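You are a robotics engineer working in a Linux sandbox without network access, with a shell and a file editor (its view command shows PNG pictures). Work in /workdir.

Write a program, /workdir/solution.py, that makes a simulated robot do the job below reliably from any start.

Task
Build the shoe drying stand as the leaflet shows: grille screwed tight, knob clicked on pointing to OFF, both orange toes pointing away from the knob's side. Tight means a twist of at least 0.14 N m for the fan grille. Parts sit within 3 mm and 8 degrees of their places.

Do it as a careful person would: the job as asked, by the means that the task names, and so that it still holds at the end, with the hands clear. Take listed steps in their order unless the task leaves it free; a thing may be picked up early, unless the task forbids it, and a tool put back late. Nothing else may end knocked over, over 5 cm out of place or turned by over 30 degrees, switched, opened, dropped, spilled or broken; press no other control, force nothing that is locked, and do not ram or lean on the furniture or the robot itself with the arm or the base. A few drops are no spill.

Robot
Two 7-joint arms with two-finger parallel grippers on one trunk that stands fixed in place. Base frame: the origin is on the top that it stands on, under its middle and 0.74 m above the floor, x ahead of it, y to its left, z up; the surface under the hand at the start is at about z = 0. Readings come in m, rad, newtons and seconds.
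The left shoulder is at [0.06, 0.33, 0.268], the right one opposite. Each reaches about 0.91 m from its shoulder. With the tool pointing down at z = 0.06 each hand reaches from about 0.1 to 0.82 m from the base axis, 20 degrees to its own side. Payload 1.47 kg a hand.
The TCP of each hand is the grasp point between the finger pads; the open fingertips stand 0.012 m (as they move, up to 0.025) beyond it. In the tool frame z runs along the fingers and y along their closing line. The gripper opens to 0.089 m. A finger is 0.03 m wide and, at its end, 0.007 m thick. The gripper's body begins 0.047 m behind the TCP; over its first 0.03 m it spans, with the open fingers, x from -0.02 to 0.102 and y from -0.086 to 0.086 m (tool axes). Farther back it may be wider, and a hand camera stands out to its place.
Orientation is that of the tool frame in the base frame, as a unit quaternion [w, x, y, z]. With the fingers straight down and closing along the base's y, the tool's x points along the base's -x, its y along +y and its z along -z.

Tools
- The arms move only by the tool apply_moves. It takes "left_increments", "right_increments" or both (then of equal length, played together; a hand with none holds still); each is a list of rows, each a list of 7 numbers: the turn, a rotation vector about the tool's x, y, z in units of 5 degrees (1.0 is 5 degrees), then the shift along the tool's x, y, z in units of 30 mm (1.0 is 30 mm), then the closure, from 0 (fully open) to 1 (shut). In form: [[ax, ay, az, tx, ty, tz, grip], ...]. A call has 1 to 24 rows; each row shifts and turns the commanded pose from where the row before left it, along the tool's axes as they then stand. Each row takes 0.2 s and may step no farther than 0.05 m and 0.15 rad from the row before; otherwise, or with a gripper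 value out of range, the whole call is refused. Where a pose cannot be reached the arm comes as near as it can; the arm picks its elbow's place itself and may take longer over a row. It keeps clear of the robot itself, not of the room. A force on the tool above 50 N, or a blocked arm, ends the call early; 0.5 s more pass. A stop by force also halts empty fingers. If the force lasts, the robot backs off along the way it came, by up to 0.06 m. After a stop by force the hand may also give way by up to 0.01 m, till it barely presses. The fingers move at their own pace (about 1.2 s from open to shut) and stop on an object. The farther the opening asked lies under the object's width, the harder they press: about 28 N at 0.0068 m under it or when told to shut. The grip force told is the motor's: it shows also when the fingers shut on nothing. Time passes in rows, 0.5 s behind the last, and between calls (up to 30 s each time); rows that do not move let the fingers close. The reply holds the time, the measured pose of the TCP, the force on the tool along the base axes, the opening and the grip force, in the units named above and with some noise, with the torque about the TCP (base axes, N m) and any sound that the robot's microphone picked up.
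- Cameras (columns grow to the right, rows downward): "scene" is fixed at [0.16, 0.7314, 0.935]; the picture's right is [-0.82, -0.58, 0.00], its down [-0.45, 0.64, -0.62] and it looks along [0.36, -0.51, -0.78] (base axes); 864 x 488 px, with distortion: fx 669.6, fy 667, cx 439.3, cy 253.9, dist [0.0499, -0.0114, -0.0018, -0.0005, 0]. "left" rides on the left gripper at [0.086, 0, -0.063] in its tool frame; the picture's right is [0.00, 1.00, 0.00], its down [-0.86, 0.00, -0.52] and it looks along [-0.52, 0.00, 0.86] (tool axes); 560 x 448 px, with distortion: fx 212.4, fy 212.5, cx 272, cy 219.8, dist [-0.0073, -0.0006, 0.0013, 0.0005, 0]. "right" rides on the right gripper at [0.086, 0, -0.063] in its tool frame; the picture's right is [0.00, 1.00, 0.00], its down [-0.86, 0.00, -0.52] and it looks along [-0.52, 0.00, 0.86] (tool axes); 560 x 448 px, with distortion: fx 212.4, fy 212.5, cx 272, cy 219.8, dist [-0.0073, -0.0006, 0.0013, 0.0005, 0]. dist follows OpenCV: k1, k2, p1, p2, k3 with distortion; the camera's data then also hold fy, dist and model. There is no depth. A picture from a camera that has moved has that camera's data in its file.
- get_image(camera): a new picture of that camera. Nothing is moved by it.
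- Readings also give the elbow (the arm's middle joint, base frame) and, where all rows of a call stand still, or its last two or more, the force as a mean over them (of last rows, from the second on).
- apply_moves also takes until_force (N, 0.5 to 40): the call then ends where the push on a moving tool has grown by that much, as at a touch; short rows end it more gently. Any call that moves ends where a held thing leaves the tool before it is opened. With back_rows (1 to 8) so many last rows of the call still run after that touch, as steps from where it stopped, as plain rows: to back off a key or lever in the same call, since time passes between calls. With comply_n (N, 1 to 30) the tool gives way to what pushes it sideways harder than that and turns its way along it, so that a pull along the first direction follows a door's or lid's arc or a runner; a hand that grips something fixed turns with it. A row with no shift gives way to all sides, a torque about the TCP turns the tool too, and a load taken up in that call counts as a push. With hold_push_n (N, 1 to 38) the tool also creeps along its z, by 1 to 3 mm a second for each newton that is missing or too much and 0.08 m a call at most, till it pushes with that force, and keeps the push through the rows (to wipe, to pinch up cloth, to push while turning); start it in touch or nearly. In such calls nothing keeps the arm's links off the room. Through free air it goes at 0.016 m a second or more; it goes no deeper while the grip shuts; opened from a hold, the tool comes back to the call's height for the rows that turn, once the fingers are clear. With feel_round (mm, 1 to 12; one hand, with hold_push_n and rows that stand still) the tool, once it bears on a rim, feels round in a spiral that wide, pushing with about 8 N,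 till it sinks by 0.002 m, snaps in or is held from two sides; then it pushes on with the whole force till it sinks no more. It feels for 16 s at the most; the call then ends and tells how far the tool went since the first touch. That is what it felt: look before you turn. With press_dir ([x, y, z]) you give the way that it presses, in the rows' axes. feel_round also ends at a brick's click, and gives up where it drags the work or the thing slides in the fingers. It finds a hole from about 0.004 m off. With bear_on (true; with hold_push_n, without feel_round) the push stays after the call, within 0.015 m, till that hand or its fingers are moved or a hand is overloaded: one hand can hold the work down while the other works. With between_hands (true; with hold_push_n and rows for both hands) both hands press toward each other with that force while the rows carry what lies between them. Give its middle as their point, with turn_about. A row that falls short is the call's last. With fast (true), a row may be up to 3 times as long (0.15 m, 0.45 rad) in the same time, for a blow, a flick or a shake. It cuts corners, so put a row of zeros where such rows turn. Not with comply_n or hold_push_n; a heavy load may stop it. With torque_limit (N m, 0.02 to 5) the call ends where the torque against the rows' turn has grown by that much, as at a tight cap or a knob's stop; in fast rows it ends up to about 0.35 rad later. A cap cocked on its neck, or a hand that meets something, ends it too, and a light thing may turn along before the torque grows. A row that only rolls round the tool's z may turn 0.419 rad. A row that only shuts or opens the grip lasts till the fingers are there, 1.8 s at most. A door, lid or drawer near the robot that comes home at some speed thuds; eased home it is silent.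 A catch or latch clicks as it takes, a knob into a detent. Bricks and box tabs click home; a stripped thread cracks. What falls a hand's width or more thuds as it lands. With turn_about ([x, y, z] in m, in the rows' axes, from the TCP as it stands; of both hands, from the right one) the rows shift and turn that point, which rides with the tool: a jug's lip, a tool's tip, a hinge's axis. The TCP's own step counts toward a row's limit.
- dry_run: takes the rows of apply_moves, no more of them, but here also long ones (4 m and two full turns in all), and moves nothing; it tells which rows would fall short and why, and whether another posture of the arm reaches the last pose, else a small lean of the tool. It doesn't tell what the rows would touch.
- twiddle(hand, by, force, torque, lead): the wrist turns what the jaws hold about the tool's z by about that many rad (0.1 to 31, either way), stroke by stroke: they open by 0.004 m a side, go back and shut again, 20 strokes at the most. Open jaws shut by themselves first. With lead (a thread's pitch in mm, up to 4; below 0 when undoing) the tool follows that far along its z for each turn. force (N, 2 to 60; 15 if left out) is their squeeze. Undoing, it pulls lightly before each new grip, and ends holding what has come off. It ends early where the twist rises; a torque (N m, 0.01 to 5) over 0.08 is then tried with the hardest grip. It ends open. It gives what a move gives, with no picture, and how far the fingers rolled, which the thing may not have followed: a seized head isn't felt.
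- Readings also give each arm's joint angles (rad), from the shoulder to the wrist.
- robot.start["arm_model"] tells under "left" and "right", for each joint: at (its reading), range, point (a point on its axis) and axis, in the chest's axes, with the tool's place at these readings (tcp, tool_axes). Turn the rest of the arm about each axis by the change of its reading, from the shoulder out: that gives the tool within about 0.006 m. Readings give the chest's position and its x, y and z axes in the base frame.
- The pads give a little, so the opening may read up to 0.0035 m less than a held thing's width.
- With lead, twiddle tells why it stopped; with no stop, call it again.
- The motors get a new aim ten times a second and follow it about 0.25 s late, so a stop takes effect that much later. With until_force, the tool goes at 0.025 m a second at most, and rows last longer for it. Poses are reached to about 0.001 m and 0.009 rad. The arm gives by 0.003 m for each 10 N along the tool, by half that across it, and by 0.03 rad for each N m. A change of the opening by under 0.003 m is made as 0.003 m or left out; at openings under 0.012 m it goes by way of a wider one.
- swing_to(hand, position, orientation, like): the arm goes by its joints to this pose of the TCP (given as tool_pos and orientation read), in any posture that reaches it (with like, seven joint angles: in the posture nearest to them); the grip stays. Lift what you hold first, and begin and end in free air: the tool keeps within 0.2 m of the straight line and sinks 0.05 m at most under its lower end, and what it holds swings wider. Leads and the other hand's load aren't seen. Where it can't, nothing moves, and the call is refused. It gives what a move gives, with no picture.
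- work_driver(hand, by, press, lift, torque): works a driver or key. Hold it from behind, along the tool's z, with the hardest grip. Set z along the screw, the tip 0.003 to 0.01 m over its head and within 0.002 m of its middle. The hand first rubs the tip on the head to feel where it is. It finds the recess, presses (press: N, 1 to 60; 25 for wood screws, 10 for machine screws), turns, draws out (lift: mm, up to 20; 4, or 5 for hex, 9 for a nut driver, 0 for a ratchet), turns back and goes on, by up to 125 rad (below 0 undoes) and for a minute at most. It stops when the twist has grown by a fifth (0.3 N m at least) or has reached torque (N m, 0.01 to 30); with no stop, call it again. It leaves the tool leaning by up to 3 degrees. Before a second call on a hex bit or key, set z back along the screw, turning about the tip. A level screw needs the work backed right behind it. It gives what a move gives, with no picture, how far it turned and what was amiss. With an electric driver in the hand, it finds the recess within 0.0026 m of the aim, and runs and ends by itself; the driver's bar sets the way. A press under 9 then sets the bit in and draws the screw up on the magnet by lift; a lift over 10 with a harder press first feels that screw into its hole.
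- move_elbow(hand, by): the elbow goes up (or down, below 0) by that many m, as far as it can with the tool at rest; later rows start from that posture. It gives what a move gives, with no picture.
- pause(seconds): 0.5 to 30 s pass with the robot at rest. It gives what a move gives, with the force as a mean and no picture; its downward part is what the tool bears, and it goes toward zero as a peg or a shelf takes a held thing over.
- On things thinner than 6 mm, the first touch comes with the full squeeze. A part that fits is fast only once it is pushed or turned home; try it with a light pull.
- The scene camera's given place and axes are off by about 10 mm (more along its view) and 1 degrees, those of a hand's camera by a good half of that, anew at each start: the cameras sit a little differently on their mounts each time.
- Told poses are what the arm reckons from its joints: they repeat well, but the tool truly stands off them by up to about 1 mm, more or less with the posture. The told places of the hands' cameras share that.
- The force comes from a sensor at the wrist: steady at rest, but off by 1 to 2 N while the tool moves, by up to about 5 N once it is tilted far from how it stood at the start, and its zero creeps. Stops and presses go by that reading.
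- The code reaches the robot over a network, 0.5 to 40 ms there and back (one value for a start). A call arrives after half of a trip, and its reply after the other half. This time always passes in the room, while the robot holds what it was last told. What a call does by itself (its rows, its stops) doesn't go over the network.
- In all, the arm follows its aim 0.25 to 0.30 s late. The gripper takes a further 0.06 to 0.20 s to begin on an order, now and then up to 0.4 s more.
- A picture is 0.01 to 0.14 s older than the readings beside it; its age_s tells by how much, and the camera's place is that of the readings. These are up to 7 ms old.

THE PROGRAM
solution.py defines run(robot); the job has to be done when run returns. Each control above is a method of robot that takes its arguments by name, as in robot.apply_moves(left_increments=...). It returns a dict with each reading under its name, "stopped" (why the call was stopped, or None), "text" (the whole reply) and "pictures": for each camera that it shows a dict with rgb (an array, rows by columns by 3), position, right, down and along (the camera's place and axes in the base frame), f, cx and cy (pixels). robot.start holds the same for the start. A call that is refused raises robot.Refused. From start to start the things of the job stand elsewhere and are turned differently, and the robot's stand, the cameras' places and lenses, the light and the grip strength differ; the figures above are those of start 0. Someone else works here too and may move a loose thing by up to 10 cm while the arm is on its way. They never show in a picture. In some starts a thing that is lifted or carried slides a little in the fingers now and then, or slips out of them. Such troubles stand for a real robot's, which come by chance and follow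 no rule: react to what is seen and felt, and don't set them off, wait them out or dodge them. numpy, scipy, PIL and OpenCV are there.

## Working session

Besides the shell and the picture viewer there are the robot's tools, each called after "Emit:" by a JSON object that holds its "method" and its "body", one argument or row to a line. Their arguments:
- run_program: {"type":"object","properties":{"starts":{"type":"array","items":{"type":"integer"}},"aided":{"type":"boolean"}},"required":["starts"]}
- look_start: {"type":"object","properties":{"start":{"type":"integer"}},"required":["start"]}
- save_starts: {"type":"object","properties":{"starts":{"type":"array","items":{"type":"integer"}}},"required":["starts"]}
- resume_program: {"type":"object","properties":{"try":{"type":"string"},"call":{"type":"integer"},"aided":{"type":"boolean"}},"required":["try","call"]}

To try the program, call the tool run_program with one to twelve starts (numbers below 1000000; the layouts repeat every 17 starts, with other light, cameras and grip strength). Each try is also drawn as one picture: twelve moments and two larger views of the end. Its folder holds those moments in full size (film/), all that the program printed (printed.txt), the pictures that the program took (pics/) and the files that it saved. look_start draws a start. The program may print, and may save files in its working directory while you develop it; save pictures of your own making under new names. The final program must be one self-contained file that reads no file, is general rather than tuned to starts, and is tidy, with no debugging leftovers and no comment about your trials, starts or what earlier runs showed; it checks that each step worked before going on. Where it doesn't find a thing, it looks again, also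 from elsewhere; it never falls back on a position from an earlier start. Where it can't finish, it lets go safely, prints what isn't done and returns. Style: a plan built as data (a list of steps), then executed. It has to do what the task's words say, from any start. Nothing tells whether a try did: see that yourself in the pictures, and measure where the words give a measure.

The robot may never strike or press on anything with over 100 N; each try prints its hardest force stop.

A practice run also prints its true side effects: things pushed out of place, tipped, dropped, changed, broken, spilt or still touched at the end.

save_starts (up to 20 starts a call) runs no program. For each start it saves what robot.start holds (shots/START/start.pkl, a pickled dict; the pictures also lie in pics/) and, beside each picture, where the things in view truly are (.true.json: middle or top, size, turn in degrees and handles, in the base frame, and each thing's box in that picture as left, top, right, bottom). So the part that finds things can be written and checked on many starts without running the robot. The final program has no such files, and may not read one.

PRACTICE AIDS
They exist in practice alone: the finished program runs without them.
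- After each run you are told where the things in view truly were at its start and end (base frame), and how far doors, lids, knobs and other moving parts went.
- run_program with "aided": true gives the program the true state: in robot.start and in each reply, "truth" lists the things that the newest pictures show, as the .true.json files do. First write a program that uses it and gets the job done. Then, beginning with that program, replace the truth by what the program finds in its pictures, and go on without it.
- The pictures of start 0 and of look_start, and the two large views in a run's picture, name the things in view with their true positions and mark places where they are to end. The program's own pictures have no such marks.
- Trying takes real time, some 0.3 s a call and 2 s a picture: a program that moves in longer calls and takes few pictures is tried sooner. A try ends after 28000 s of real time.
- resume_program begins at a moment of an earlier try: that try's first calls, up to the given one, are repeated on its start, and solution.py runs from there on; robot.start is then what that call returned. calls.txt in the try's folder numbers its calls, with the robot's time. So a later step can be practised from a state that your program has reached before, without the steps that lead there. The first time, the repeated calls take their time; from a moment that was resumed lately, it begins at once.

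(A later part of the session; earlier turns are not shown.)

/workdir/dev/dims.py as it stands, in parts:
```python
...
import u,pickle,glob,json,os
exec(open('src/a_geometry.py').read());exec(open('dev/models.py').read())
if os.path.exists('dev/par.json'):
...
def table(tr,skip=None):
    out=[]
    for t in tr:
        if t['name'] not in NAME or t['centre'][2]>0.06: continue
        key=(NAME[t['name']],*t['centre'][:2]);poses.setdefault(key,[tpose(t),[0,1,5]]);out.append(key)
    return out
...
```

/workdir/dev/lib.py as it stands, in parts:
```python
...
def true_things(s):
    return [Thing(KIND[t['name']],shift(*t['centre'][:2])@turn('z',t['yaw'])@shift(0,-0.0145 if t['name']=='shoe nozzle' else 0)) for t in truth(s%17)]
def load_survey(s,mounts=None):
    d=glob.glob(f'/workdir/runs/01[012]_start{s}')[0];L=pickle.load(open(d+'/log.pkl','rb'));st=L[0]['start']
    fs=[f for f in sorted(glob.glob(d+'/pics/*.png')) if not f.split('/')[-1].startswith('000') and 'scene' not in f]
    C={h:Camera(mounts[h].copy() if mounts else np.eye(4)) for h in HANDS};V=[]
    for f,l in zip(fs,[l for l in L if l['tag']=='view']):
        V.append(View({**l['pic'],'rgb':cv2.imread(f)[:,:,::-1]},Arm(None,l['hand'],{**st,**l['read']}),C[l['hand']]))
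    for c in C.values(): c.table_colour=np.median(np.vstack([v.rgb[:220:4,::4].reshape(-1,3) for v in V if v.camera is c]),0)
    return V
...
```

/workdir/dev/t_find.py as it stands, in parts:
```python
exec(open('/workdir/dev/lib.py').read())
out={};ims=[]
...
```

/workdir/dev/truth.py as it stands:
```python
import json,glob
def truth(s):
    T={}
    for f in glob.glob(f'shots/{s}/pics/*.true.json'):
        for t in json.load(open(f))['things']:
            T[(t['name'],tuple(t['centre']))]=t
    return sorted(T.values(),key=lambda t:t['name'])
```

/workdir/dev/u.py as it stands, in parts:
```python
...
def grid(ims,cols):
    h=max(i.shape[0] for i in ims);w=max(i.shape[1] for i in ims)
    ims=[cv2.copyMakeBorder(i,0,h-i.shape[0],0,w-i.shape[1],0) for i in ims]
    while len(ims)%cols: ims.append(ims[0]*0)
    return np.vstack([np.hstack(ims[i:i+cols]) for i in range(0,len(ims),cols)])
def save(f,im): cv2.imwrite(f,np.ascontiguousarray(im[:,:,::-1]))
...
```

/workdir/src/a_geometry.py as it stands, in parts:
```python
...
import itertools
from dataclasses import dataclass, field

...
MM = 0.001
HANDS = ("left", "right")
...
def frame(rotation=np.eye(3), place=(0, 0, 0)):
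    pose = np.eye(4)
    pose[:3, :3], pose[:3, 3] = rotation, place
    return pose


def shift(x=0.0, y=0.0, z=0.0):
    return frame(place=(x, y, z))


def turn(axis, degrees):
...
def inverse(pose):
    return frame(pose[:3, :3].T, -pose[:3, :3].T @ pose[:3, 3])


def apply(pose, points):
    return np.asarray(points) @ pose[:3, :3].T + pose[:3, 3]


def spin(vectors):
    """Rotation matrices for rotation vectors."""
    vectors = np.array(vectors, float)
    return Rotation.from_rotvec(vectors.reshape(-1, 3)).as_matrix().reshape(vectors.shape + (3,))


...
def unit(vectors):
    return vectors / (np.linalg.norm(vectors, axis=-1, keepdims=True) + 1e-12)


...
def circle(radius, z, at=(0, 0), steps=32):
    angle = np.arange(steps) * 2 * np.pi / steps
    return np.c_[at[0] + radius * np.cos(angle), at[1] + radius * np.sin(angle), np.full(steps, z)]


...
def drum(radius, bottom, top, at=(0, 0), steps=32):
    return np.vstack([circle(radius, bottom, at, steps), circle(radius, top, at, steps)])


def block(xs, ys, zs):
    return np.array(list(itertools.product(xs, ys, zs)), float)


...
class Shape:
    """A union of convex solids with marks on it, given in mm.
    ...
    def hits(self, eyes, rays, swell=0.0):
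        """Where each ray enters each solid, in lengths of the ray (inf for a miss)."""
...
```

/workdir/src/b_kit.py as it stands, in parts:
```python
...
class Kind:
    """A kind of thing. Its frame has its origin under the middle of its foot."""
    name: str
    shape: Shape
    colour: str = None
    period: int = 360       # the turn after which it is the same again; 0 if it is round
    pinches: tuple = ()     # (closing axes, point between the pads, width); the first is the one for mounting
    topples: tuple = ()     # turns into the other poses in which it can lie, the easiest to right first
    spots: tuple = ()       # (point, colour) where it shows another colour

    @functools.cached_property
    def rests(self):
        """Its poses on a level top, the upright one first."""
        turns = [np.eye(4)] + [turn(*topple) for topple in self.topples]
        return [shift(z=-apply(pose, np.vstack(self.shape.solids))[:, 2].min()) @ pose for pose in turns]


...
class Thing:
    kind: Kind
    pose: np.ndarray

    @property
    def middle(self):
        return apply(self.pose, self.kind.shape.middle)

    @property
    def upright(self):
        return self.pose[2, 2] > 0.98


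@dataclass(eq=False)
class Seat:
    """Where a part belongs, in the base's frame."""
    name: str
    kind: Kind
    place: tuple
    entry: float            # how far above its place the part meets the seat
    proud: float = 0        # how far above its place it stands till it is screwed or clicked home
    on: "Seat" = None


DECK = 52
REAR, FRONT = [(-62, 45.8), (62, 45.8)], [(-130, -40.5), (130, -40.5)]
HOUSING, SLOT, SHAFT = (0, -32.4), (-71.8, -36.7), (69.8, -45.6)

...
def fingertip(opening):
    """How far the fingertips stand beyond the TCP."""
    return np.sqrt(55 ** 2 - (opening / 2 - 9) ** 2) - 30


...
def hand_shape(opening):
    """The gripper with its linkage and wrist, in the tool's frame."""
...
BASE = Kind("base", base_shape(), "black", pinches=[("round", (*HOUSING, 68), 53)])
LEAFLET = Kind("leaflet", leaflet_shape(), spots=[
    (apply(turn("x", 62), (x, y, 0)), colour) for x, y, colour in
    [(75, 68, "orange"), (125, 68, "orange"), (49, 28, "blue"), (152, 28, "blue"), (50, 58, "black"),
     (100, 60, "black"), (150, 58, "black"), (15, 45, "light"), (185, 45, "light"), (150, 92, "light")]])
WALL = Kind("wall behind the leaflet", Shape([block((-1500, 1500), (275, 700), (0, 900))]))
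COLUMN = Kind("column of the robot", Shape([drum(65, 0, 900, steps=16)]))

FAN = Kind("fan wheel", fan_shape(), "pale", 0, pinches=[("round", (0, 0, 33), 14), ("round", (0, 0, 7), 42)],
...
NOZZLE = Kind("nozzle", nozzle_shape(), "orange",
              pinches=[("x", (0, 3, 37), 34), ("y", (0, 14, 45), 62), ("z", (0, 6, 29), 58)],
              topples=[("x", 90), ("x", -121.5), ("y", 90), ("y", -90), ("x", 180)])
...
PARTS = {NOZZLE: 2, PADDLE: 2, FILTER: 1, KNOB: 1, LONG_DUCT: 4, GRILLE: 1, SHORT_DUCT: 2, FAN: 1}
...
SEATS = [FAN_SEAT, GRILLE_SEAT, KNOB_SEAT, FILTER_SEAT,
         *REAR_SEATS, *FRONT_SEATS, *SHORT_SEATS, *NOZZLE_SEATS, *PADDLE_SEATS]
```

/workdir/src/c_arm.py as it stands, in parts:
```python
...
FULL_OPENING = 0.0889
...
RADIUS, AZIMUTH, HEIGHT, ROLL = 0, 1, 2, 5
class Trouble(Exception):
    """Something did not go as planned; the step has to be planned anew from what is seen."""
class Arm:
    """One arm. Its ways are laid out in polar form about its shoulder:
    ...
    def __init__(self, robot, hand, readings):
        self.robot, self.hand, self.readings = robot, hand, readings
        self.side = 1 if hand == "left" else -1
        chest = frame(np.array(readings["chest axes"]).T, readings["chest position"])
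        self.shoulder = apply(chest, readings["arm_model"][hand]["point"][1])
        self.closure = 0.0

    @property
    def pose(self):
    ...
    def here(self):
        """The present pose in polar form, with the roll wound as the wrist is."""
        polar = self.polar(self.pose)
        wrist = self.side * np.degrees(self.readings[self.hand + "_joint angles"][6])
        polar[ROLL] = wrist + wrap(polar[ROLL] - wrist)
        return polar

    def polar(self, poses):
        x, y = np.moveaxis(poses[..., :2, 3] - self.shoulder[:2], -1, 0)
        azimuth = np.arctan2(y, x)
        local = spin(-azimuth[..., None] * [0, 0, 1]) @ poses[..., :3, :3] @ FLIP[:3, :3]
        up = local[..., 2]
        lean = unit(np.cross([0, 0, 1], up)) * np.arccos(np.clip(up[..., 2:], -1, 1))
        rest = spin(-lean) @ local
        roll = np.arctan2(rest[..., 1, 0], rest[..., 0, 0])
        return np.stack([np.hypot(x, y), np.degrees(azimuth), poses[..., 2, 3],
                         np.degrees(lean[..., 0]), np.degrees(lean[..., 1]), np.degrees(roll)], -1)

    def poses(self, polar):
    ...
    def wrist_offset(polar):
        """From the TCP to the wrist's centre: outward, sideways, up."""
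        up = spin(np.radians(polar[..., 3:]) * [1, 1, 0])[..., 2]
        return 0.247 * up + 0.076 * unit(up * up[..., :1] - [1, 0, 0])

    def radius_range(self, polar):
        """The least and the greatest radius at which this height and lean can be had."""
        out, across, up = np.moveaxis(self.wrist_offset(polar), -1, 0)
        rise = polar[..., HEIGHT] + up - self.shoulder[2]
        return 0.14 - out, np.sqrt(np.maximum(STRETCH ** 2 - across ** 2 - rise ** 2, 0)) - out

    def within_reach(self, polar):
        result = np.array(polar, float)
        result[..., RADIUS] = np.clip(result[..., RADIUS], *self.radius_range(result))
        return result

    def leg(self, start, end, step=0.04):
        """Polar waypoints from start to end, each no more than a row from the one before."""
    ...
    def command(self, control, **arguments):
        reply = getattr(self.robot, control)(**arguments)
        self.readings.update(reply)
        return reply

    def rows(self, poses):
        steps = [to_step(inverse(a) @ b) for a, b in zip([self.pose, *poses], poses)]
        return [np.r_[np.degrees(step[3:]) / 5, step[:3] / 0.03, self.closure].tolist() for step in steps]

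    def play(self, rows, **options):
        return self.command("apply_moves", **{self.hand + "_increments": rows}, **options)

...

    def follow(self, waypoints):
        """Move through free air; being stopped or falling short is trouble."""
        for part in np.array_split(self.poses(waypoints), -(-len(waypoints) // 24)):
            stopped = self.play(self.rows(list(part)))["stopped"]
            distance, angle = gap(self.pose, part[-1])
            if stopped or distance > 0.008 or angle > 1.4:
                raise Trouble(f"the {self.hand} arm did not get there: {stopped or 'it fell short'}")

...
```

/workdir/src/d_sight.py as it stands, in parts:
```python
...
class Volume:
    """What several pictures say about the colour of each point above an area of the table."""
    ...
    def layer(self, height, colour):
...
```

```bash
cd /workdir && python - <<'EOF'
import re
p='src/a_geometry.py';s=open(p).read()
s=s.replace('''    @functools.cached_property
    def cloud(self):''','''    @functools.cached_property
    def cloud(self):''')
open(p,'w').write(s)

p='src/b_kit.py';s=open(p).read()
s=s.replace('''    kind: Kind
    pose: np.ndarray

    @property
    def middle(self):
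        return apply(self.pose, self.kind.shape.middle)
''','''    kind: Kind
    pose: np.ndarray
    lost: bool = False

    @property
    def middle(self):
        return apply(self.pose, self.kind.shape.middle)

    @property
    def top(self):
        return apply(self.pose, self.kind.shape.points)[:, 2].max()
''')
s=s.replace('''COLUMN = Kind("column of the robot", Shape([drum(65, 0, 900, steps=16)]))
''','''COLUMN = Kind("column of an arm", Shape([drum(65, 0, 900, steps=16)]))
MAST = Kind("mast of the robot", Shape([drum(80, 0, 900, steps=16)]))
''')
s=s.replace('''pinches=[("x", (0, 3, 37), 34), ("y", (0, 14, 45), 62), ("z", (0, 6, 29), 58)],''','''pinches=[("x", (0, 3, 37), 34), ("y", (0, 14, 45), 62), ("y", (0, 0, 12), 34)],''')
s=s.replace('''    on: "Seat" = None

''','''    on: "Seat" = None

    def pose(self, base):
        return base.pose @ shift(*np.array(self.place) * MM)

''')
open(p,'w').write(s)

p='src/c_arm.py';s=open(p).read()
s=s.replace('''        self.closure = 0.0

''','''        x, y, z = apply(inverse(self.pose), readings["pictures"][hand]["position"]) / MM
        self.camera_shape = Shape([np.vstack([block((x - 22, x + 32), (y - 24, y + 24), (z + 19, z - 40)),
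                                              block((30,), (-15, 15), (-110, -150))])])
        self.closure = 0.0
        self.sounds = ""

''')
s=s.replace('''    def polar(self, poses):''','''    def cloud(self, opening):
        """Points all over the hand and its camera, in the tool's frame."""
        return np.vstack([hand_shape(round(opening / MM)).cloud, self.camera_shape.cloud])

    def polar(self, poses):''')
s=s.replace('''    def radius_range(self, polar):''','''    def forearm(self, polar):
        """Points along the lowest line that the forearm's underside can take."""
        wrist = self.wrist_offset(polar) + polar[:, [RADIUS, RADIUS, HEIGHT]] * [1, 0, 1]
        elbow = np.array([0.16, 0, self.shoulder[2] + 0.03])
        line = wrist[:, None] + (elbow - wrist)[:, None] * np.linspace(0, 0.7, 14)[:, None]
        points = np.hstack([line + offset for offset in [(0, 0, -0.055), (0, 0.04, -0.04), (0, -0.04, -0.04)]])
        return points @ spin(-np.radians(polar[:, [AZIMUTH]]) * [0, 0, 1]) + self.shoulder * [1, 1, 0]

    def radius_range(self, polar):''')
s=s.replace('''    def within_reach(self, polar):
        result = np.array(polar, float)
''','''    def within_reach(self, polar, rise=0.0):
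        result = np.array(polar, float)
        result[..., HEIGHT] += rise
''')
s=s.replace('''        self.readings.update(reply)
''','''        self.readings.update(reply)
        self.sounds += "".join(line for line in reply["text"].splitlines() if line.startswith("heard"))
''')
s=s.replace('''    def follow(self, waypoints):''','''    def follow(self, waypoints, **options):''')
s=s.replace('''self.play(self.rows(list(part)))["stopped"]''','''self.play(self.rows(list(part)), **options)["stopped"]''')
open(p,'w').write(s)
EOF
cat > src/e_room.py <<'EOF'


# ---------------------------------------------------------------- what stands where

CELL, CORNER, CELLS = 0.0025, np.array([-0.3, -1.0]), np.array([600, 800])
MARGINS = np.array([0.003, 0.006, 0.010, 0.015, 0.022])
WORK_AREA = (0.05, -0.8), (1.1, 0.9)


def cell_of(points):
    cells = ((points[..., :2] - CORNER) / CELL).round().astype(int).clip(0, CELLS - 1)
    return cells[..., 0], cells[..., 1]


@functools.lru_cache(maxsize=200)
def heights_of(kind, pose):
    """The patch of the map that a thing covers, and its heights there, widened by each of the margins."""
    pose = np.reshape(pose, (4, 4))
    points = apply(pose, kind.shape.points)
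    patch = tuple(map(slice, cell_of(points.min(0) - 0.03), cell_of(points.max(0) + 0.03)))
    i, j = np.mgrid[patch]
    eyes = np.c_[CORNER + np.c_[i.ravel(), j.ravel()] * CELL, np.ones(i.size)]
    depths = kind.shape.hits(apply(inverse(pose), eyes), -pose[2, :3]).min(0, initial=2)
    heights = (1 - depths).reshape(i.shape).astype(np.float32)
    distances = np.hypot(*np.ogrid[-10:11, -10:11]) * CELL
    return patch, np.dstack([cv2.dilate(heights, (distances < margin + CELL / 4).astype(np.uint8)) + float(margin)
                             for margin in MARGINS])


class Relief:
    """A map of the heights that a hand has to stay above."""

    def __init__(self, things):
        self.heights = np.full((*CELLS, len(MARGINS)), 0.002, np.float32)
        for thing in things:
            patch, heights = heights_of(thing.kind, tuple(thing.pose.ravel()))
            np.maximum(self.heights[patch], heights, out=self.heights[patch])

    def margins_kept(self, arm, polar, cloud):
        """For each pose, how many of the margins the forearm and a cloud on the tool keep."""
        result = []
        for part in np.array_split(polar, len(polar) // 100 + 1):
            tools = arm.poses(part)
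            points = np.hstack([cloud @ tools[:, :3, :3].swapaxes(1, 2) + tools[:, None, :3, 3], arm.forearm(part)])
            result.append((points[..., 2:] > self.heights[cell_of(points)]).all(1).sum(1))
        return np.concatenate(result)


class Scene:
    """The things on the table as they were last seen, and how far the work has come."""

    def __init__(self, arms):
        self.base, self.leaflet = Thing(BASE, shift(z=-1), lost=True), Thing(LEAFLET, shift(z=-1), lost=True)
        self.parts = [Thing(kind, shift(z=-1), lost=True) for kind, count in PARTS.items() for _ in range(count)]
        self.robot = [Thing(MAST, np.eye(4))] + [Thing(COLUMN, shift(*arm.shoulder[:2])) for arm in arms]
        self.seated, self.fastened = {}, set()
        self.table = None

    @property
    def things(self):
        return [self.base, self.leaflet, *self.parts]

    @property
    def loose(self):
        return [part for part in self.parts if not part.lost and part not in self.seated.values()]

    def known(self, *but):
        return [thing for thing in self.things if not thing.lost and thing not in but]

    def obstacles(self, *but):
        fixed = [self.base, self.leaflet, Thing(WALL, self.leaflet.pose), *self.robot]
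        return [thing for thing in fixed + [part for part in self.parts if not part.lost] if thing not in but]

    def move(self, thing, pose):
        """Note a new pose; what is seated goes along with the base."""
        change = pose @ inverse(thing.pose)
        for moved in [thing, *self.seated.values()] if thing is self.base else [thing]:
            moved.pose = change @ moved.pose
        thing.lost = False

    def map_table(self, views):
        """Note where there is table: between the things, and wherever its colour shows."""
        seen = Volume(views, self.known(), (CORNER, CORNER + CELLS * CELL), 4 * CELL).layer(0, "table")
        self.table = (cv2.resize(seen.astype(np.float32), CELLS[::-1]) > 0.8).astype(np.uint8)
        feet = np.vstack([apply(thing.pose, thing.kind.shape.points) for thing in self.known(self.leaflet)])
        among = cv2.fillConvexPoly(np.zeros_like(self.table), cv2.convexHull(np.column_stack(cell_of(feet)[::-1])), 1)
        beyond = cv2.distanceTransform(1 - among, cv2.DIST_L2, 5) * CELL
        self.table = (ndimage.binary_fill_holes(self.table | (beyond < 0.02)) & (beyond < 0.25)).astype(np.uint8)
EOF
cat > src/f_plan.py <<'EOF'


# ---------------------------------------------------------------- planning moves

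HOVER = 0.025           # the gap left before the last, guarded way down
CRUISE = 0.118          # nothing is carried across the table lower than this
CROWDING = np.array([np.inf, 3, 1.2, 0.5, 0.15, 0])     # the cost of keeping only so many margins
DOWN = np.array([0, 0, -1.0])


@dataclass(eq=False)
class Hold:
    """A way to take a thing."""
    arm: Arm
    thing: Thing
    width: float            # of the thing between the pads
    opening: float          # of the fingers on their way down
    tool: np.ndarray        # the tool's pose
    grip: np.ndarray        # the thing's pose in the tool's frame once the fingers have shut
    cost: float

    @property
    def hover(self):
        lowest = apply(self.tool, self.arm.cloud(self.opening))[:, 2].min()
        return self.arm.within_reach(self.arm.polar(self.tool), self.thing.top - lowest + HOVER)

    @property
    def cloud(self):
        return np.vstack([self.arm.cloud(self.width), apply(self.grip, self.thing.kind.shape.cloud)])


@dataclass(eq=False)
class Move:
    """A thing is taken by a hold and brought to a goal, which may be a seat."""
    hold: Hold
    goal: np.ndarray
    cost: float
    seat: Seat = None

    @property
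    def tool(self):
        return self.goal @ inverse(self.hold.grip)

    @property
    def hover(self):
        arm = self.hold.arm
        return arm.within_reach(arm.polar(self.tool), HOVER + (self.seat.entry * MM if self.seat else 0.01))


def spare_reach(arm, polar, rise):
    """How far within the arm's reach these poses stay while they rise by so much."""
    ranges = [arm.radius_range(polar + np.eye(6)[HEIGHT] * height) for height in (0, rise)]
    return np.min([[polar[..., RADIUS] - least, most - polar[..., RADIUS]] for least, most in ranges], axis=(0, 1))


def strain(arm, polar, rise):
    """How awkward these poses are for the arm; infinite for those that it can't take."""
    spare, roll, lean = spare_reach(arm, polar, rise), abs(polar[:, ROLL]), np.hypot(polar[:, 3], polar[:, 4])
    cost = 0.7 * np.exp(-abs(spare) / 0.02) + (roll / 165) ** 4 + (lean / 50) ** 2 + (polar[:, 3] / 50) ** 2
    return np.where((spare > 0) & (roll + lean / 3 < 160) & (abs(polar[:, AZIMUTH]) < 110), cost, np.inf)


def upright_at(arm, places):
    """Polar poses with the tool straight down at these places."""
    x, y, z = np.moveaxis(places - arm.shoulder * [1, 1, 0], -1, 0)
    return np.stack([np.hypot(x, y), np.degrees(np.arctan2(y, x)), z, 0 * z, 0 * z, 0 * z], -1)


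def route(arm, start, goal, cloud, relief):
    """Legs that lead up, across and down to a polar pose, clear of everything; None if there are none."""
    ends = np.array([start, goal])
    at_ends = relief.margins_kept(arm, ends, cloud).clip(max=2)
    lowest = np.array([apply(pose, cloud)[:, 2].min() for pose in arm.poses(ends)])
    least = (ends[:, HEIGHT] + np.maximum(CRUISE - lowest, 0)).max()
    for height, inward in itertools.product(np.arange(least, max(least, 0.42) + 0.01, 0.03), (1, 0.8, 0.6)):
        up, over = arm.within_reach(ends, height - ends[:, HEIGHT])
        drawn_in = arm.within_reach([up, over] * np.where(np.arange(6) == RADIUS, inward, 1))
        legs = [arm.leg(a, b) for a, b in itertools.pairwise([start, up, *drawn_in, over, goal])]
        needs = [at_ends[0], 3, 4, 3, at_ends[1]]
        if all(relief.margins_kept(arm, leg, cloud).min() >= need for leg, need in zip(legs, needs)):
            return legs
    return None


def closing_lines(thing, axes):
    """The level directions along which a pinch can be taken."""
    if axes != "round":
        lines = [thing.pose[:3, "xy".index(axis)] for axis in axes]
    elif abs(thing.pose[2, 2]) > 0.98:
        lines = circle(1, 0, steps=24)[:12]
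    else:
        lines = [unit(np.cross(thing.pose[:3, 2], DOWN))]
    return [sign * unit(line * [1, 1, 0]) for line in lines if abs(line[2]) < 0.3 for sign in (1, -1)]


def rightings(hold):
    """The poses to which a turn about the closing line brings the thing: upright, or else a quarter turn nearer."""
    pose, line = hold.tool @ hold.grip, unit(hold.tool[:3, 1] * [1, 1, 0])
    angle = np.degrees(np.arctan2(np.cross(DOWN, pose[:3, 2]) @ line, pose[2, 2]))
    for angle in [angle] if abs(angle) < 125 else [angle - 90, angle + 90]:
        rotation = frame(spin(line * np.radians(angle)) @ pose[:3, :3])
        points = apply(rotation, hold.thing.kind.shape.points)
        yield shift(*-(points.min(0) + points.max(0))[:2] / 2, -points[:, 2].min()) @ rotation


class Planner:
    """Chooses arms, holds and places. The more `whim` it has, the more it tries other ways than the best."""

    def __init__(self, arms, scene):
        self.arms, self.scene = arms, scene
        self.whim, self.chance = 0.0, np.random.default_rng(0)

    def rate(self, arm, tools, opening, relief, rise, raised=0.0):
        polar = arm.polar(np.reshape(tools, (-1, 4, 4)))
        cost = strain(arm, polar, rise) + self.whim * self.chance.random(len(polar))
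        fine = np.isfinite(cost)
        if fine.any():
            cost[fine] += CROWDING[relief.margins_kept(arm, arm.within_reach(polar[fine], raised), arm.cloud(opening))]
        return cost

    def holds(self, thing, relief, plain):
        """The ways to take a thing, the best first. Plain ones come from straight above and serve for mounting."""
        own, result = Relief([thing]), []
        for rank, (axes, point, width) in enumerate(thing.kind.pinches[:1 if plain else None]):
            pad = shift(*apply(thing.pose, np.array(point) * MM))
            stances = [(0, 0)] if plain else list(itertools.product(np.arange(-60, 61, 10), (0, 0.004, 0.008)))
            options = list(itertools.product(closing_lines(thing, axes), stances))
            squares = np.array([shift(z=up) @ pad @ frame(np.c_[np.cross(line, DOWN), line, DOWN]) @ turn("y", lean)
                                @ shift(z=(10 - fingertip(width)) * MM) for line, (lean, up) in options])
            twists = [0] if plain or axes == "round" or not thing.upright else [0, 15, -15, 30, -30]
            for twist, arm in itertools.product(twists, self.arms) if options else []:
                opening = min((width + 14 + 0.7 * abs(twist)) * MM, FULL_OPENING)
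                tools = pad @ turn("z", twist) @ inverse(pad) @ squares
                costs = self.rate(arm, tools, opening, relief, 0.02) + rank + abs(twist) / 10
                fine = np.flatnonzero(np.isfinite(costs))
                for i in fine[own.margins_kept(arm, arm.polar(tools[fine]), arm.cloud(opening)) > 0] if len(fine) else []:
                    result.append(Hold(arm, thing, width * MM, opening, tools[i], inverse(squares[i]) @ thing.pose,
                                       costs[i] + 60 * options[i][1][1]))
        return sorted(result, key=lambda hold: hold.cost)

    def can_be_done(self, move, relief):
        """Whether there are ways to the thing and from there to its goal."""
        hold, arm = move.hold, move.hold.arm
        start = arm.polar(hold.tool)
        lifted = arm.within_reach(start, 0.02)
        return (relief.margins_kept(arm, arm.leg(start, hold.hover, 0.01), arm.cloud(hold.opening)).min() > 0
                and route(arm, lifted, move.hover, hold.cloud, relief) is not None)

    def mounting(self, part, seats, obstacles):
        """The best move that brings a part straight to one of these seats, or None."""
        relief, moves = Relief(obstacles), []
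        holds = self.holds(part, relief, plain=True) if part.upright else []
        for seat, arm in itertools.product(seats, self.arms):
            goals = [seat.pose(self.scene.base) @ turn("z", angle) for angle in range(0, 360, part.kind.period or 45)]
            trials = [Move(hold, goal, hold.cost, seat) for hold in holds if hold.arm is arm for goal in goals]
            if trials:
                costs = self.rate(arm, [trial.tool for trial in trials], trials[0].hold.width + 0.006, relief,
                                  seat.entry * MM + 0.01, raised=0.012)
                moves += [replace(trial, cost=trial.cost + cost) for trial, cost in zip(trials, costs) if cost < np.inf]
        moves.sort(key=lambda move: move.cost)
        return next((move for move in moves[:6] if self.can_be_done(move, relief)), None)

    def spots(self, part, obstacles):
        """Free places on the table and their costs: roomy ones that both arms reach are best."""
        free = self.scene.table & (Relief(obstacles).heights[..., 0] < 0.003)
        places = block(np.arange(0.15, 0.8, 0.025), np.arange(-0.6, 0.6, 0.025), [0])
        room = cv2.distanceTransform(free, cv2.DIST_L2, 5)[cell_of(places)] * CELL
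        costs = (25 * np.maximum(0.1 - room, 0) + 20 * np.maximum(0.12 - beside(self.scene.base.pose, places), 0)
                 + np.linalg.norm(places - part.middle, axis=1))
        for arm in self.arms:
            costs += 2 * np.minimum(strain(arm, upright_at(arm, places + [0, 0, 0.06]), 0.1), 0.7)
        return places[room > 0.05], costs[room > 0.05]

    def puttings(self, holds, obstacles, keep_clear=()):
        """Moves that set a thing down on a free place, upright if that can be done; the best first."""
        relief, moves = Relief(obstacles), []
        places, place_costs = self.spots(holds[0].thing, [*obstacles, *keep_clear])
        goals = np.array([shift(*place) @ turn("z", angle) for place in places for angle in range(0, 360, 30)])
        for hold in holds:
            for rest in rightings(hold):
                tools, costs = goals @ rest @ inverse(hold.grip), np.repeat(place_costs, 12)
                best = np.argsort(costs + strain(hold.arm, hold.arm.polar(tools), 0.04))[:24]
                costs = costs[best] + self.rate(hold.arm, tools[best], hold.opening, relief, 0.04) + hold.cost
                moves += [Move(hold, goals[i] @ rest, cost) for i, cost in zip(best, costs) if cost < np.inf]
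        return sorted(moves, key=lambda move: move.cost)

    def restaging(self, part, keep_clear=()):
        """The best move that sets a part down where it is easy to mount from, or None."""
        obstacles = self.scene.obstacles(part)
        relief = Relief(obstacles)
        holds = self.holds(part, relief, plain=False)
        for first in range(0, len(holds), 12):
            for move in self.puttings(holds[first:first + 12], obstacles, keep_clear)[:12]:
                if self.can_be_done(move, relief):
                    return move
        return None

    def seats_in_reach(self, offsets):
        """For each shift of the base, by how much the worst seat is within the reach of an arm."""
        spares = []
        for seat in SEATS:
            _, (*_, height), width = seat.kind.pinches[0]
            places = apply(seat.pose(self.scene.base), [0, 0, (height + fingertip(width) - 10) * MM]) + offsets
            spares.append(np.max([spare_reach(arm, upright_at(arm, places), seat.entry * MM + HOVER)
                                  for arm in self.arms], axis=0))
        return np.min(spares, axis=0)

    def lane(self):
        """The shift that brings all seats within reach past the fewest parts, and those parts."""
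        scene = self.scene
        offsets = block(np.arange(-0.36, 0.2, 0.01), np.arange(-0.3, 0.3, 0.01), [0])
        offsets = offsets[self.seats_in_reach(offsets) > 0.02]
        corners = apply(scene.base.pose, block((-0.17, 0.17), (-0.09, 0.09), [0]))
        foot = apply(scene.leaflet.pose, block(np.linspace(-0.21, 0.21, 15), (0, 0.07, 0.14), [0]))

        def passed_at(points):
            return np.min([beside(scene.base.pose, points - offsets[:, None] * share)
                           for share in np.linspace(0.2, 1, 9)], axis=0).min(1)

        in_lane = np.array([passed_at(apply(part.pose, part.kind.shape.points[::4])) < 0.02 for part in scene.loose])
        fine = scene.table[cell_of(corners + offsets[:, None])].all(1) & (passed_at(foot) > 0.02)
        costs = np.linalg.norm(offsets, axis=1) + 0.03 * in_lane.sum(0) - passed_at(foot).clip(max=0.08)
        if not fine.any():
            raise Trouble("there is no place for the base within reach")
        best = np.where(fine, costs, np.inf).argmin()
        return offsets[best], [part for part, flags in zip(scene.loose, in_lane) if flags[best]]

    def dragging(self, offset):
        """The best move that draws the base by so much, or None."""
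        base = self.scene.base
        relief, moves = Relief(self.scene.obstacles(base)), []
        for hold in self.holds(base, relief, plain=False)[:40]:
            tools = [shift(*offset * share) @ hold.tool for share in (0.3, 0.6, 1)]
            cost = hold.cost + self.rate(hold.arm, tools, hold.opening, relief, 0.04).max()
            moves += [Move(hold, shift(*offset) @ base.pose, cost)] if cost < np.inf else []
        return min(moves, key=lambda move: move.cost, default=None)


def beside(base_pose, points):
    """How far these points lie beside the base."""
    return np.linalg.norm(np.maximum(abs(apply(inverse(base_pose), points)[..., :2]) - (0.16, 0.08), 0), axis=-1)
EOF
sed -i 's/^from dataclasses import dataclass, field$/from dataclasses import dataclass, field, replace/' src/a_geometry.py
python - <<'EOF'
import re
p='/workdir/dev/lib.py';s=open(p).read()
s=s.replace("st=L[0]['start']\n","st=start_of(s)\n")
s=s.replace("def load_survey(","""def start_of(s):
    d=glob.glob(f'/workdir/runs/01[012]_start{s}')[0];st=pickle.load(open(d+'/log.pkl','rb'))[0]['start']
    st['pictures']={h:json.load(open(d+f'/pics/000_{h}.json')) for h in HANDS};return st
def load_survey(""")
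open(p,'w').write(s)
EOF
cat > dev/mkroom.py <<'EOF'
exec(open('/workdir/dev/lib.py').read())
room=pickle.load(open('dev/room.pkl','rb'));ref=pickle.load(open('dev/ref.pkl','rb'));ims=[]
for s in range(17,34):
    T=true_things(s);V=load_survey(s,ref[s][0]);st=start_of(s);arms=[Arm(None,h,st) for h in HANDS];sc=Scene(arms)
    sc.base=T[0];sc.parts=T[1:];sc.leaflet=Thing(LEAFLET,room[s]['leaflet']);sc.map_table(V);room[s]['mask']=sc.table
    h=Relief(sc.obstacles()).heights[...,0];im=np.dstack([sc.table*150,sc.table*150,sc.table*150]).astype(np.uint8);im[h>.003]=(255,0,0);ims.append(cv2.resize(im[::-1,::-1].copy(),None,fx=.45,fy=.45))
    print(s,[(apply(inverse(a.pose),st['pictures'][a.hand]['position'])*1000).round() for a in arms],[a.here.round(2) for a in arms])
pickle.dump(room,open('dev/room.pkl','wb'));u.save('pics/m.jpg',u.grid(ims,5))
EOF
python dev/mkroom.py
```

```text
17 [array([ 86.,  -0., -63.]), array([ 85.,   1., -63.])] [array([   0.34,  -29.36,    0.37,   -0.04,   -0.16, -150.41]), array([  0.38,  19.45,   0.26,   0.  ,  -0.  , 160.55])]
18 [array([ 86.,  -0., -63.]), array([ 85.,   1., -63.])] [array([   0.36,  -31.75,    0.31,    0.  ,    0.  , -148.25]), array([  0.37,  33.64,   0.34,   0.  ,  -0.  , 146.36])]
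19 [array([ 86.,  -0., -63.]), array([ 86.,   1., -63.])] [array([   0.36,  -32.09,    0.32,    0.  ,    0.  , -148.02]), array([  0.36,  32.27,   0.37,   0.  ,  -0.  , 147.73])]
20 [array([ 86.,  -0., -63.]), array([ 85.,   1., -63.])] [array([   0.41,  -15.81,    0.3 ,   -0.03,    0.11, -164.08]), array([  0.38,  33.89,   0.35,   0.  ,  -0.  , 146.11])]
21 [array([ 86.,  -0., -63.]), array([ 85.,   1., -63.])] [array([   0.39,  -35.4 ,    0.33,    0.09,    0.07, -144.71]), array([  0.41,  24.14,   0.29,   0.  ,  -0.  , 155.86])]
22 [array([ 86.,  -0., -63.]), array([ 86.,   1., -63.])] [array([   0.41,  -23.7 ,    0.28,    0.  ,    0.  , -156.3 ]), array([  0.35,  30.72,   0.34,   0.  ,  -0.  , 149.28])]
23 [array([ 86.,  -0., -63.]), array([ 85.,   1., -63.])] [array([   0.37,  -33.58,    0.33,   -0.1 ,   -0.06, -146.31]), array([  0.39,  21.52,   0.31,  -0.04,  -0.11, 158.48])]
24 [array([ 86.,  -0., -63.]), array([ 86.,   1., -63.])] [array([   0.43,  -39.88,    0.29,    0.  ,    0.  , -140.12]), array([  0.35,  15.54,   0.27,   0.39,   0.13, 164.11])]
25 [array([ 86.,  -0., -64.]), array([ 85.,   1., -63.])] [array([   0.39,  -35.41,    0.31,    0.  ,    0.  , -144.59]), array([  0.36,  31.4 ,   0.33,  -0.1 ,   0.06, 148.6 ])]
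26 [array([ 86.,  -0., -63.]), array([ 86.,   1., -63.])] [array([   0.36,  -31.18,    0.32,    0.1 ,    0.06, -148.82]), array([  0.36,  17.57,   0.27,   0.03,   0.11, 162.43])]
27 [array([ 86.,  -0., -63.]), array([ 86.,   1., -63.])] [array([   0.35,  -15.12,    0.34,   -0.08,   -0.14, -164.88]), array([  0.39,  34.99,   0.36,   0.07,   0.09, 145.01])]
28 [array([ 86.,  -0., -64.]), array([ 85.,   1., -63.])] [array([   0.38,  -19.75,    0.3 ,    0.  ,    0.  , -160.25]), array([  0.38,  20.01,   0.3 ,  -0.11,   0.04, 159.88])]
29 [array([ 86.,  -1., -63.]), array([ 85.,   1., -63.])] [array([   0.4 ,  -36.07,    0.36,    0.07,   -0.09, -143.93]), array([  0.34,  30.06,   0.35,  -0.06,  -0.1 , 150.17])]
30 [array([ 86.,  -0., -63.]), array([ 85.,   1., -63.])] [array([   0.4 ,  -22.63,    0.3 ,    0.  ,    0.  , -157.37]), array([  0.4 ,  22.98,   0.29,  -0.04,  -0.11, 157.02])]
31 [array([ 86.,  -0., -63.]), array([ 86.,   1., -63.])] [array([   0.36,  -16.89,    0.3 ,    0.  ,    0.  , -163.11]), array([  0.4 ,  36.11,   0.34,   0.  ,  -0.  , 143.89])]
32 [array([ 86.,  -0., -63.]), array([ 86.,   1., -64.])] [array([   0.4 ,  -23.11,    0.31,    0.  ,    0.  , -156.89]), array([  0.41,  24.86,   0.27,   0.  ,  -0.  , 155.25])]
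33 [array([ 86.,  -0., -63.]), array([ 86.,   1., -63.])] [array([  0.4 ,  54.17,   0.36,   0.  ,  -0.  , 125.83]), array([  0.44,  28.27,   0.27,   0.  ,  -0.  , 151.73])]
```

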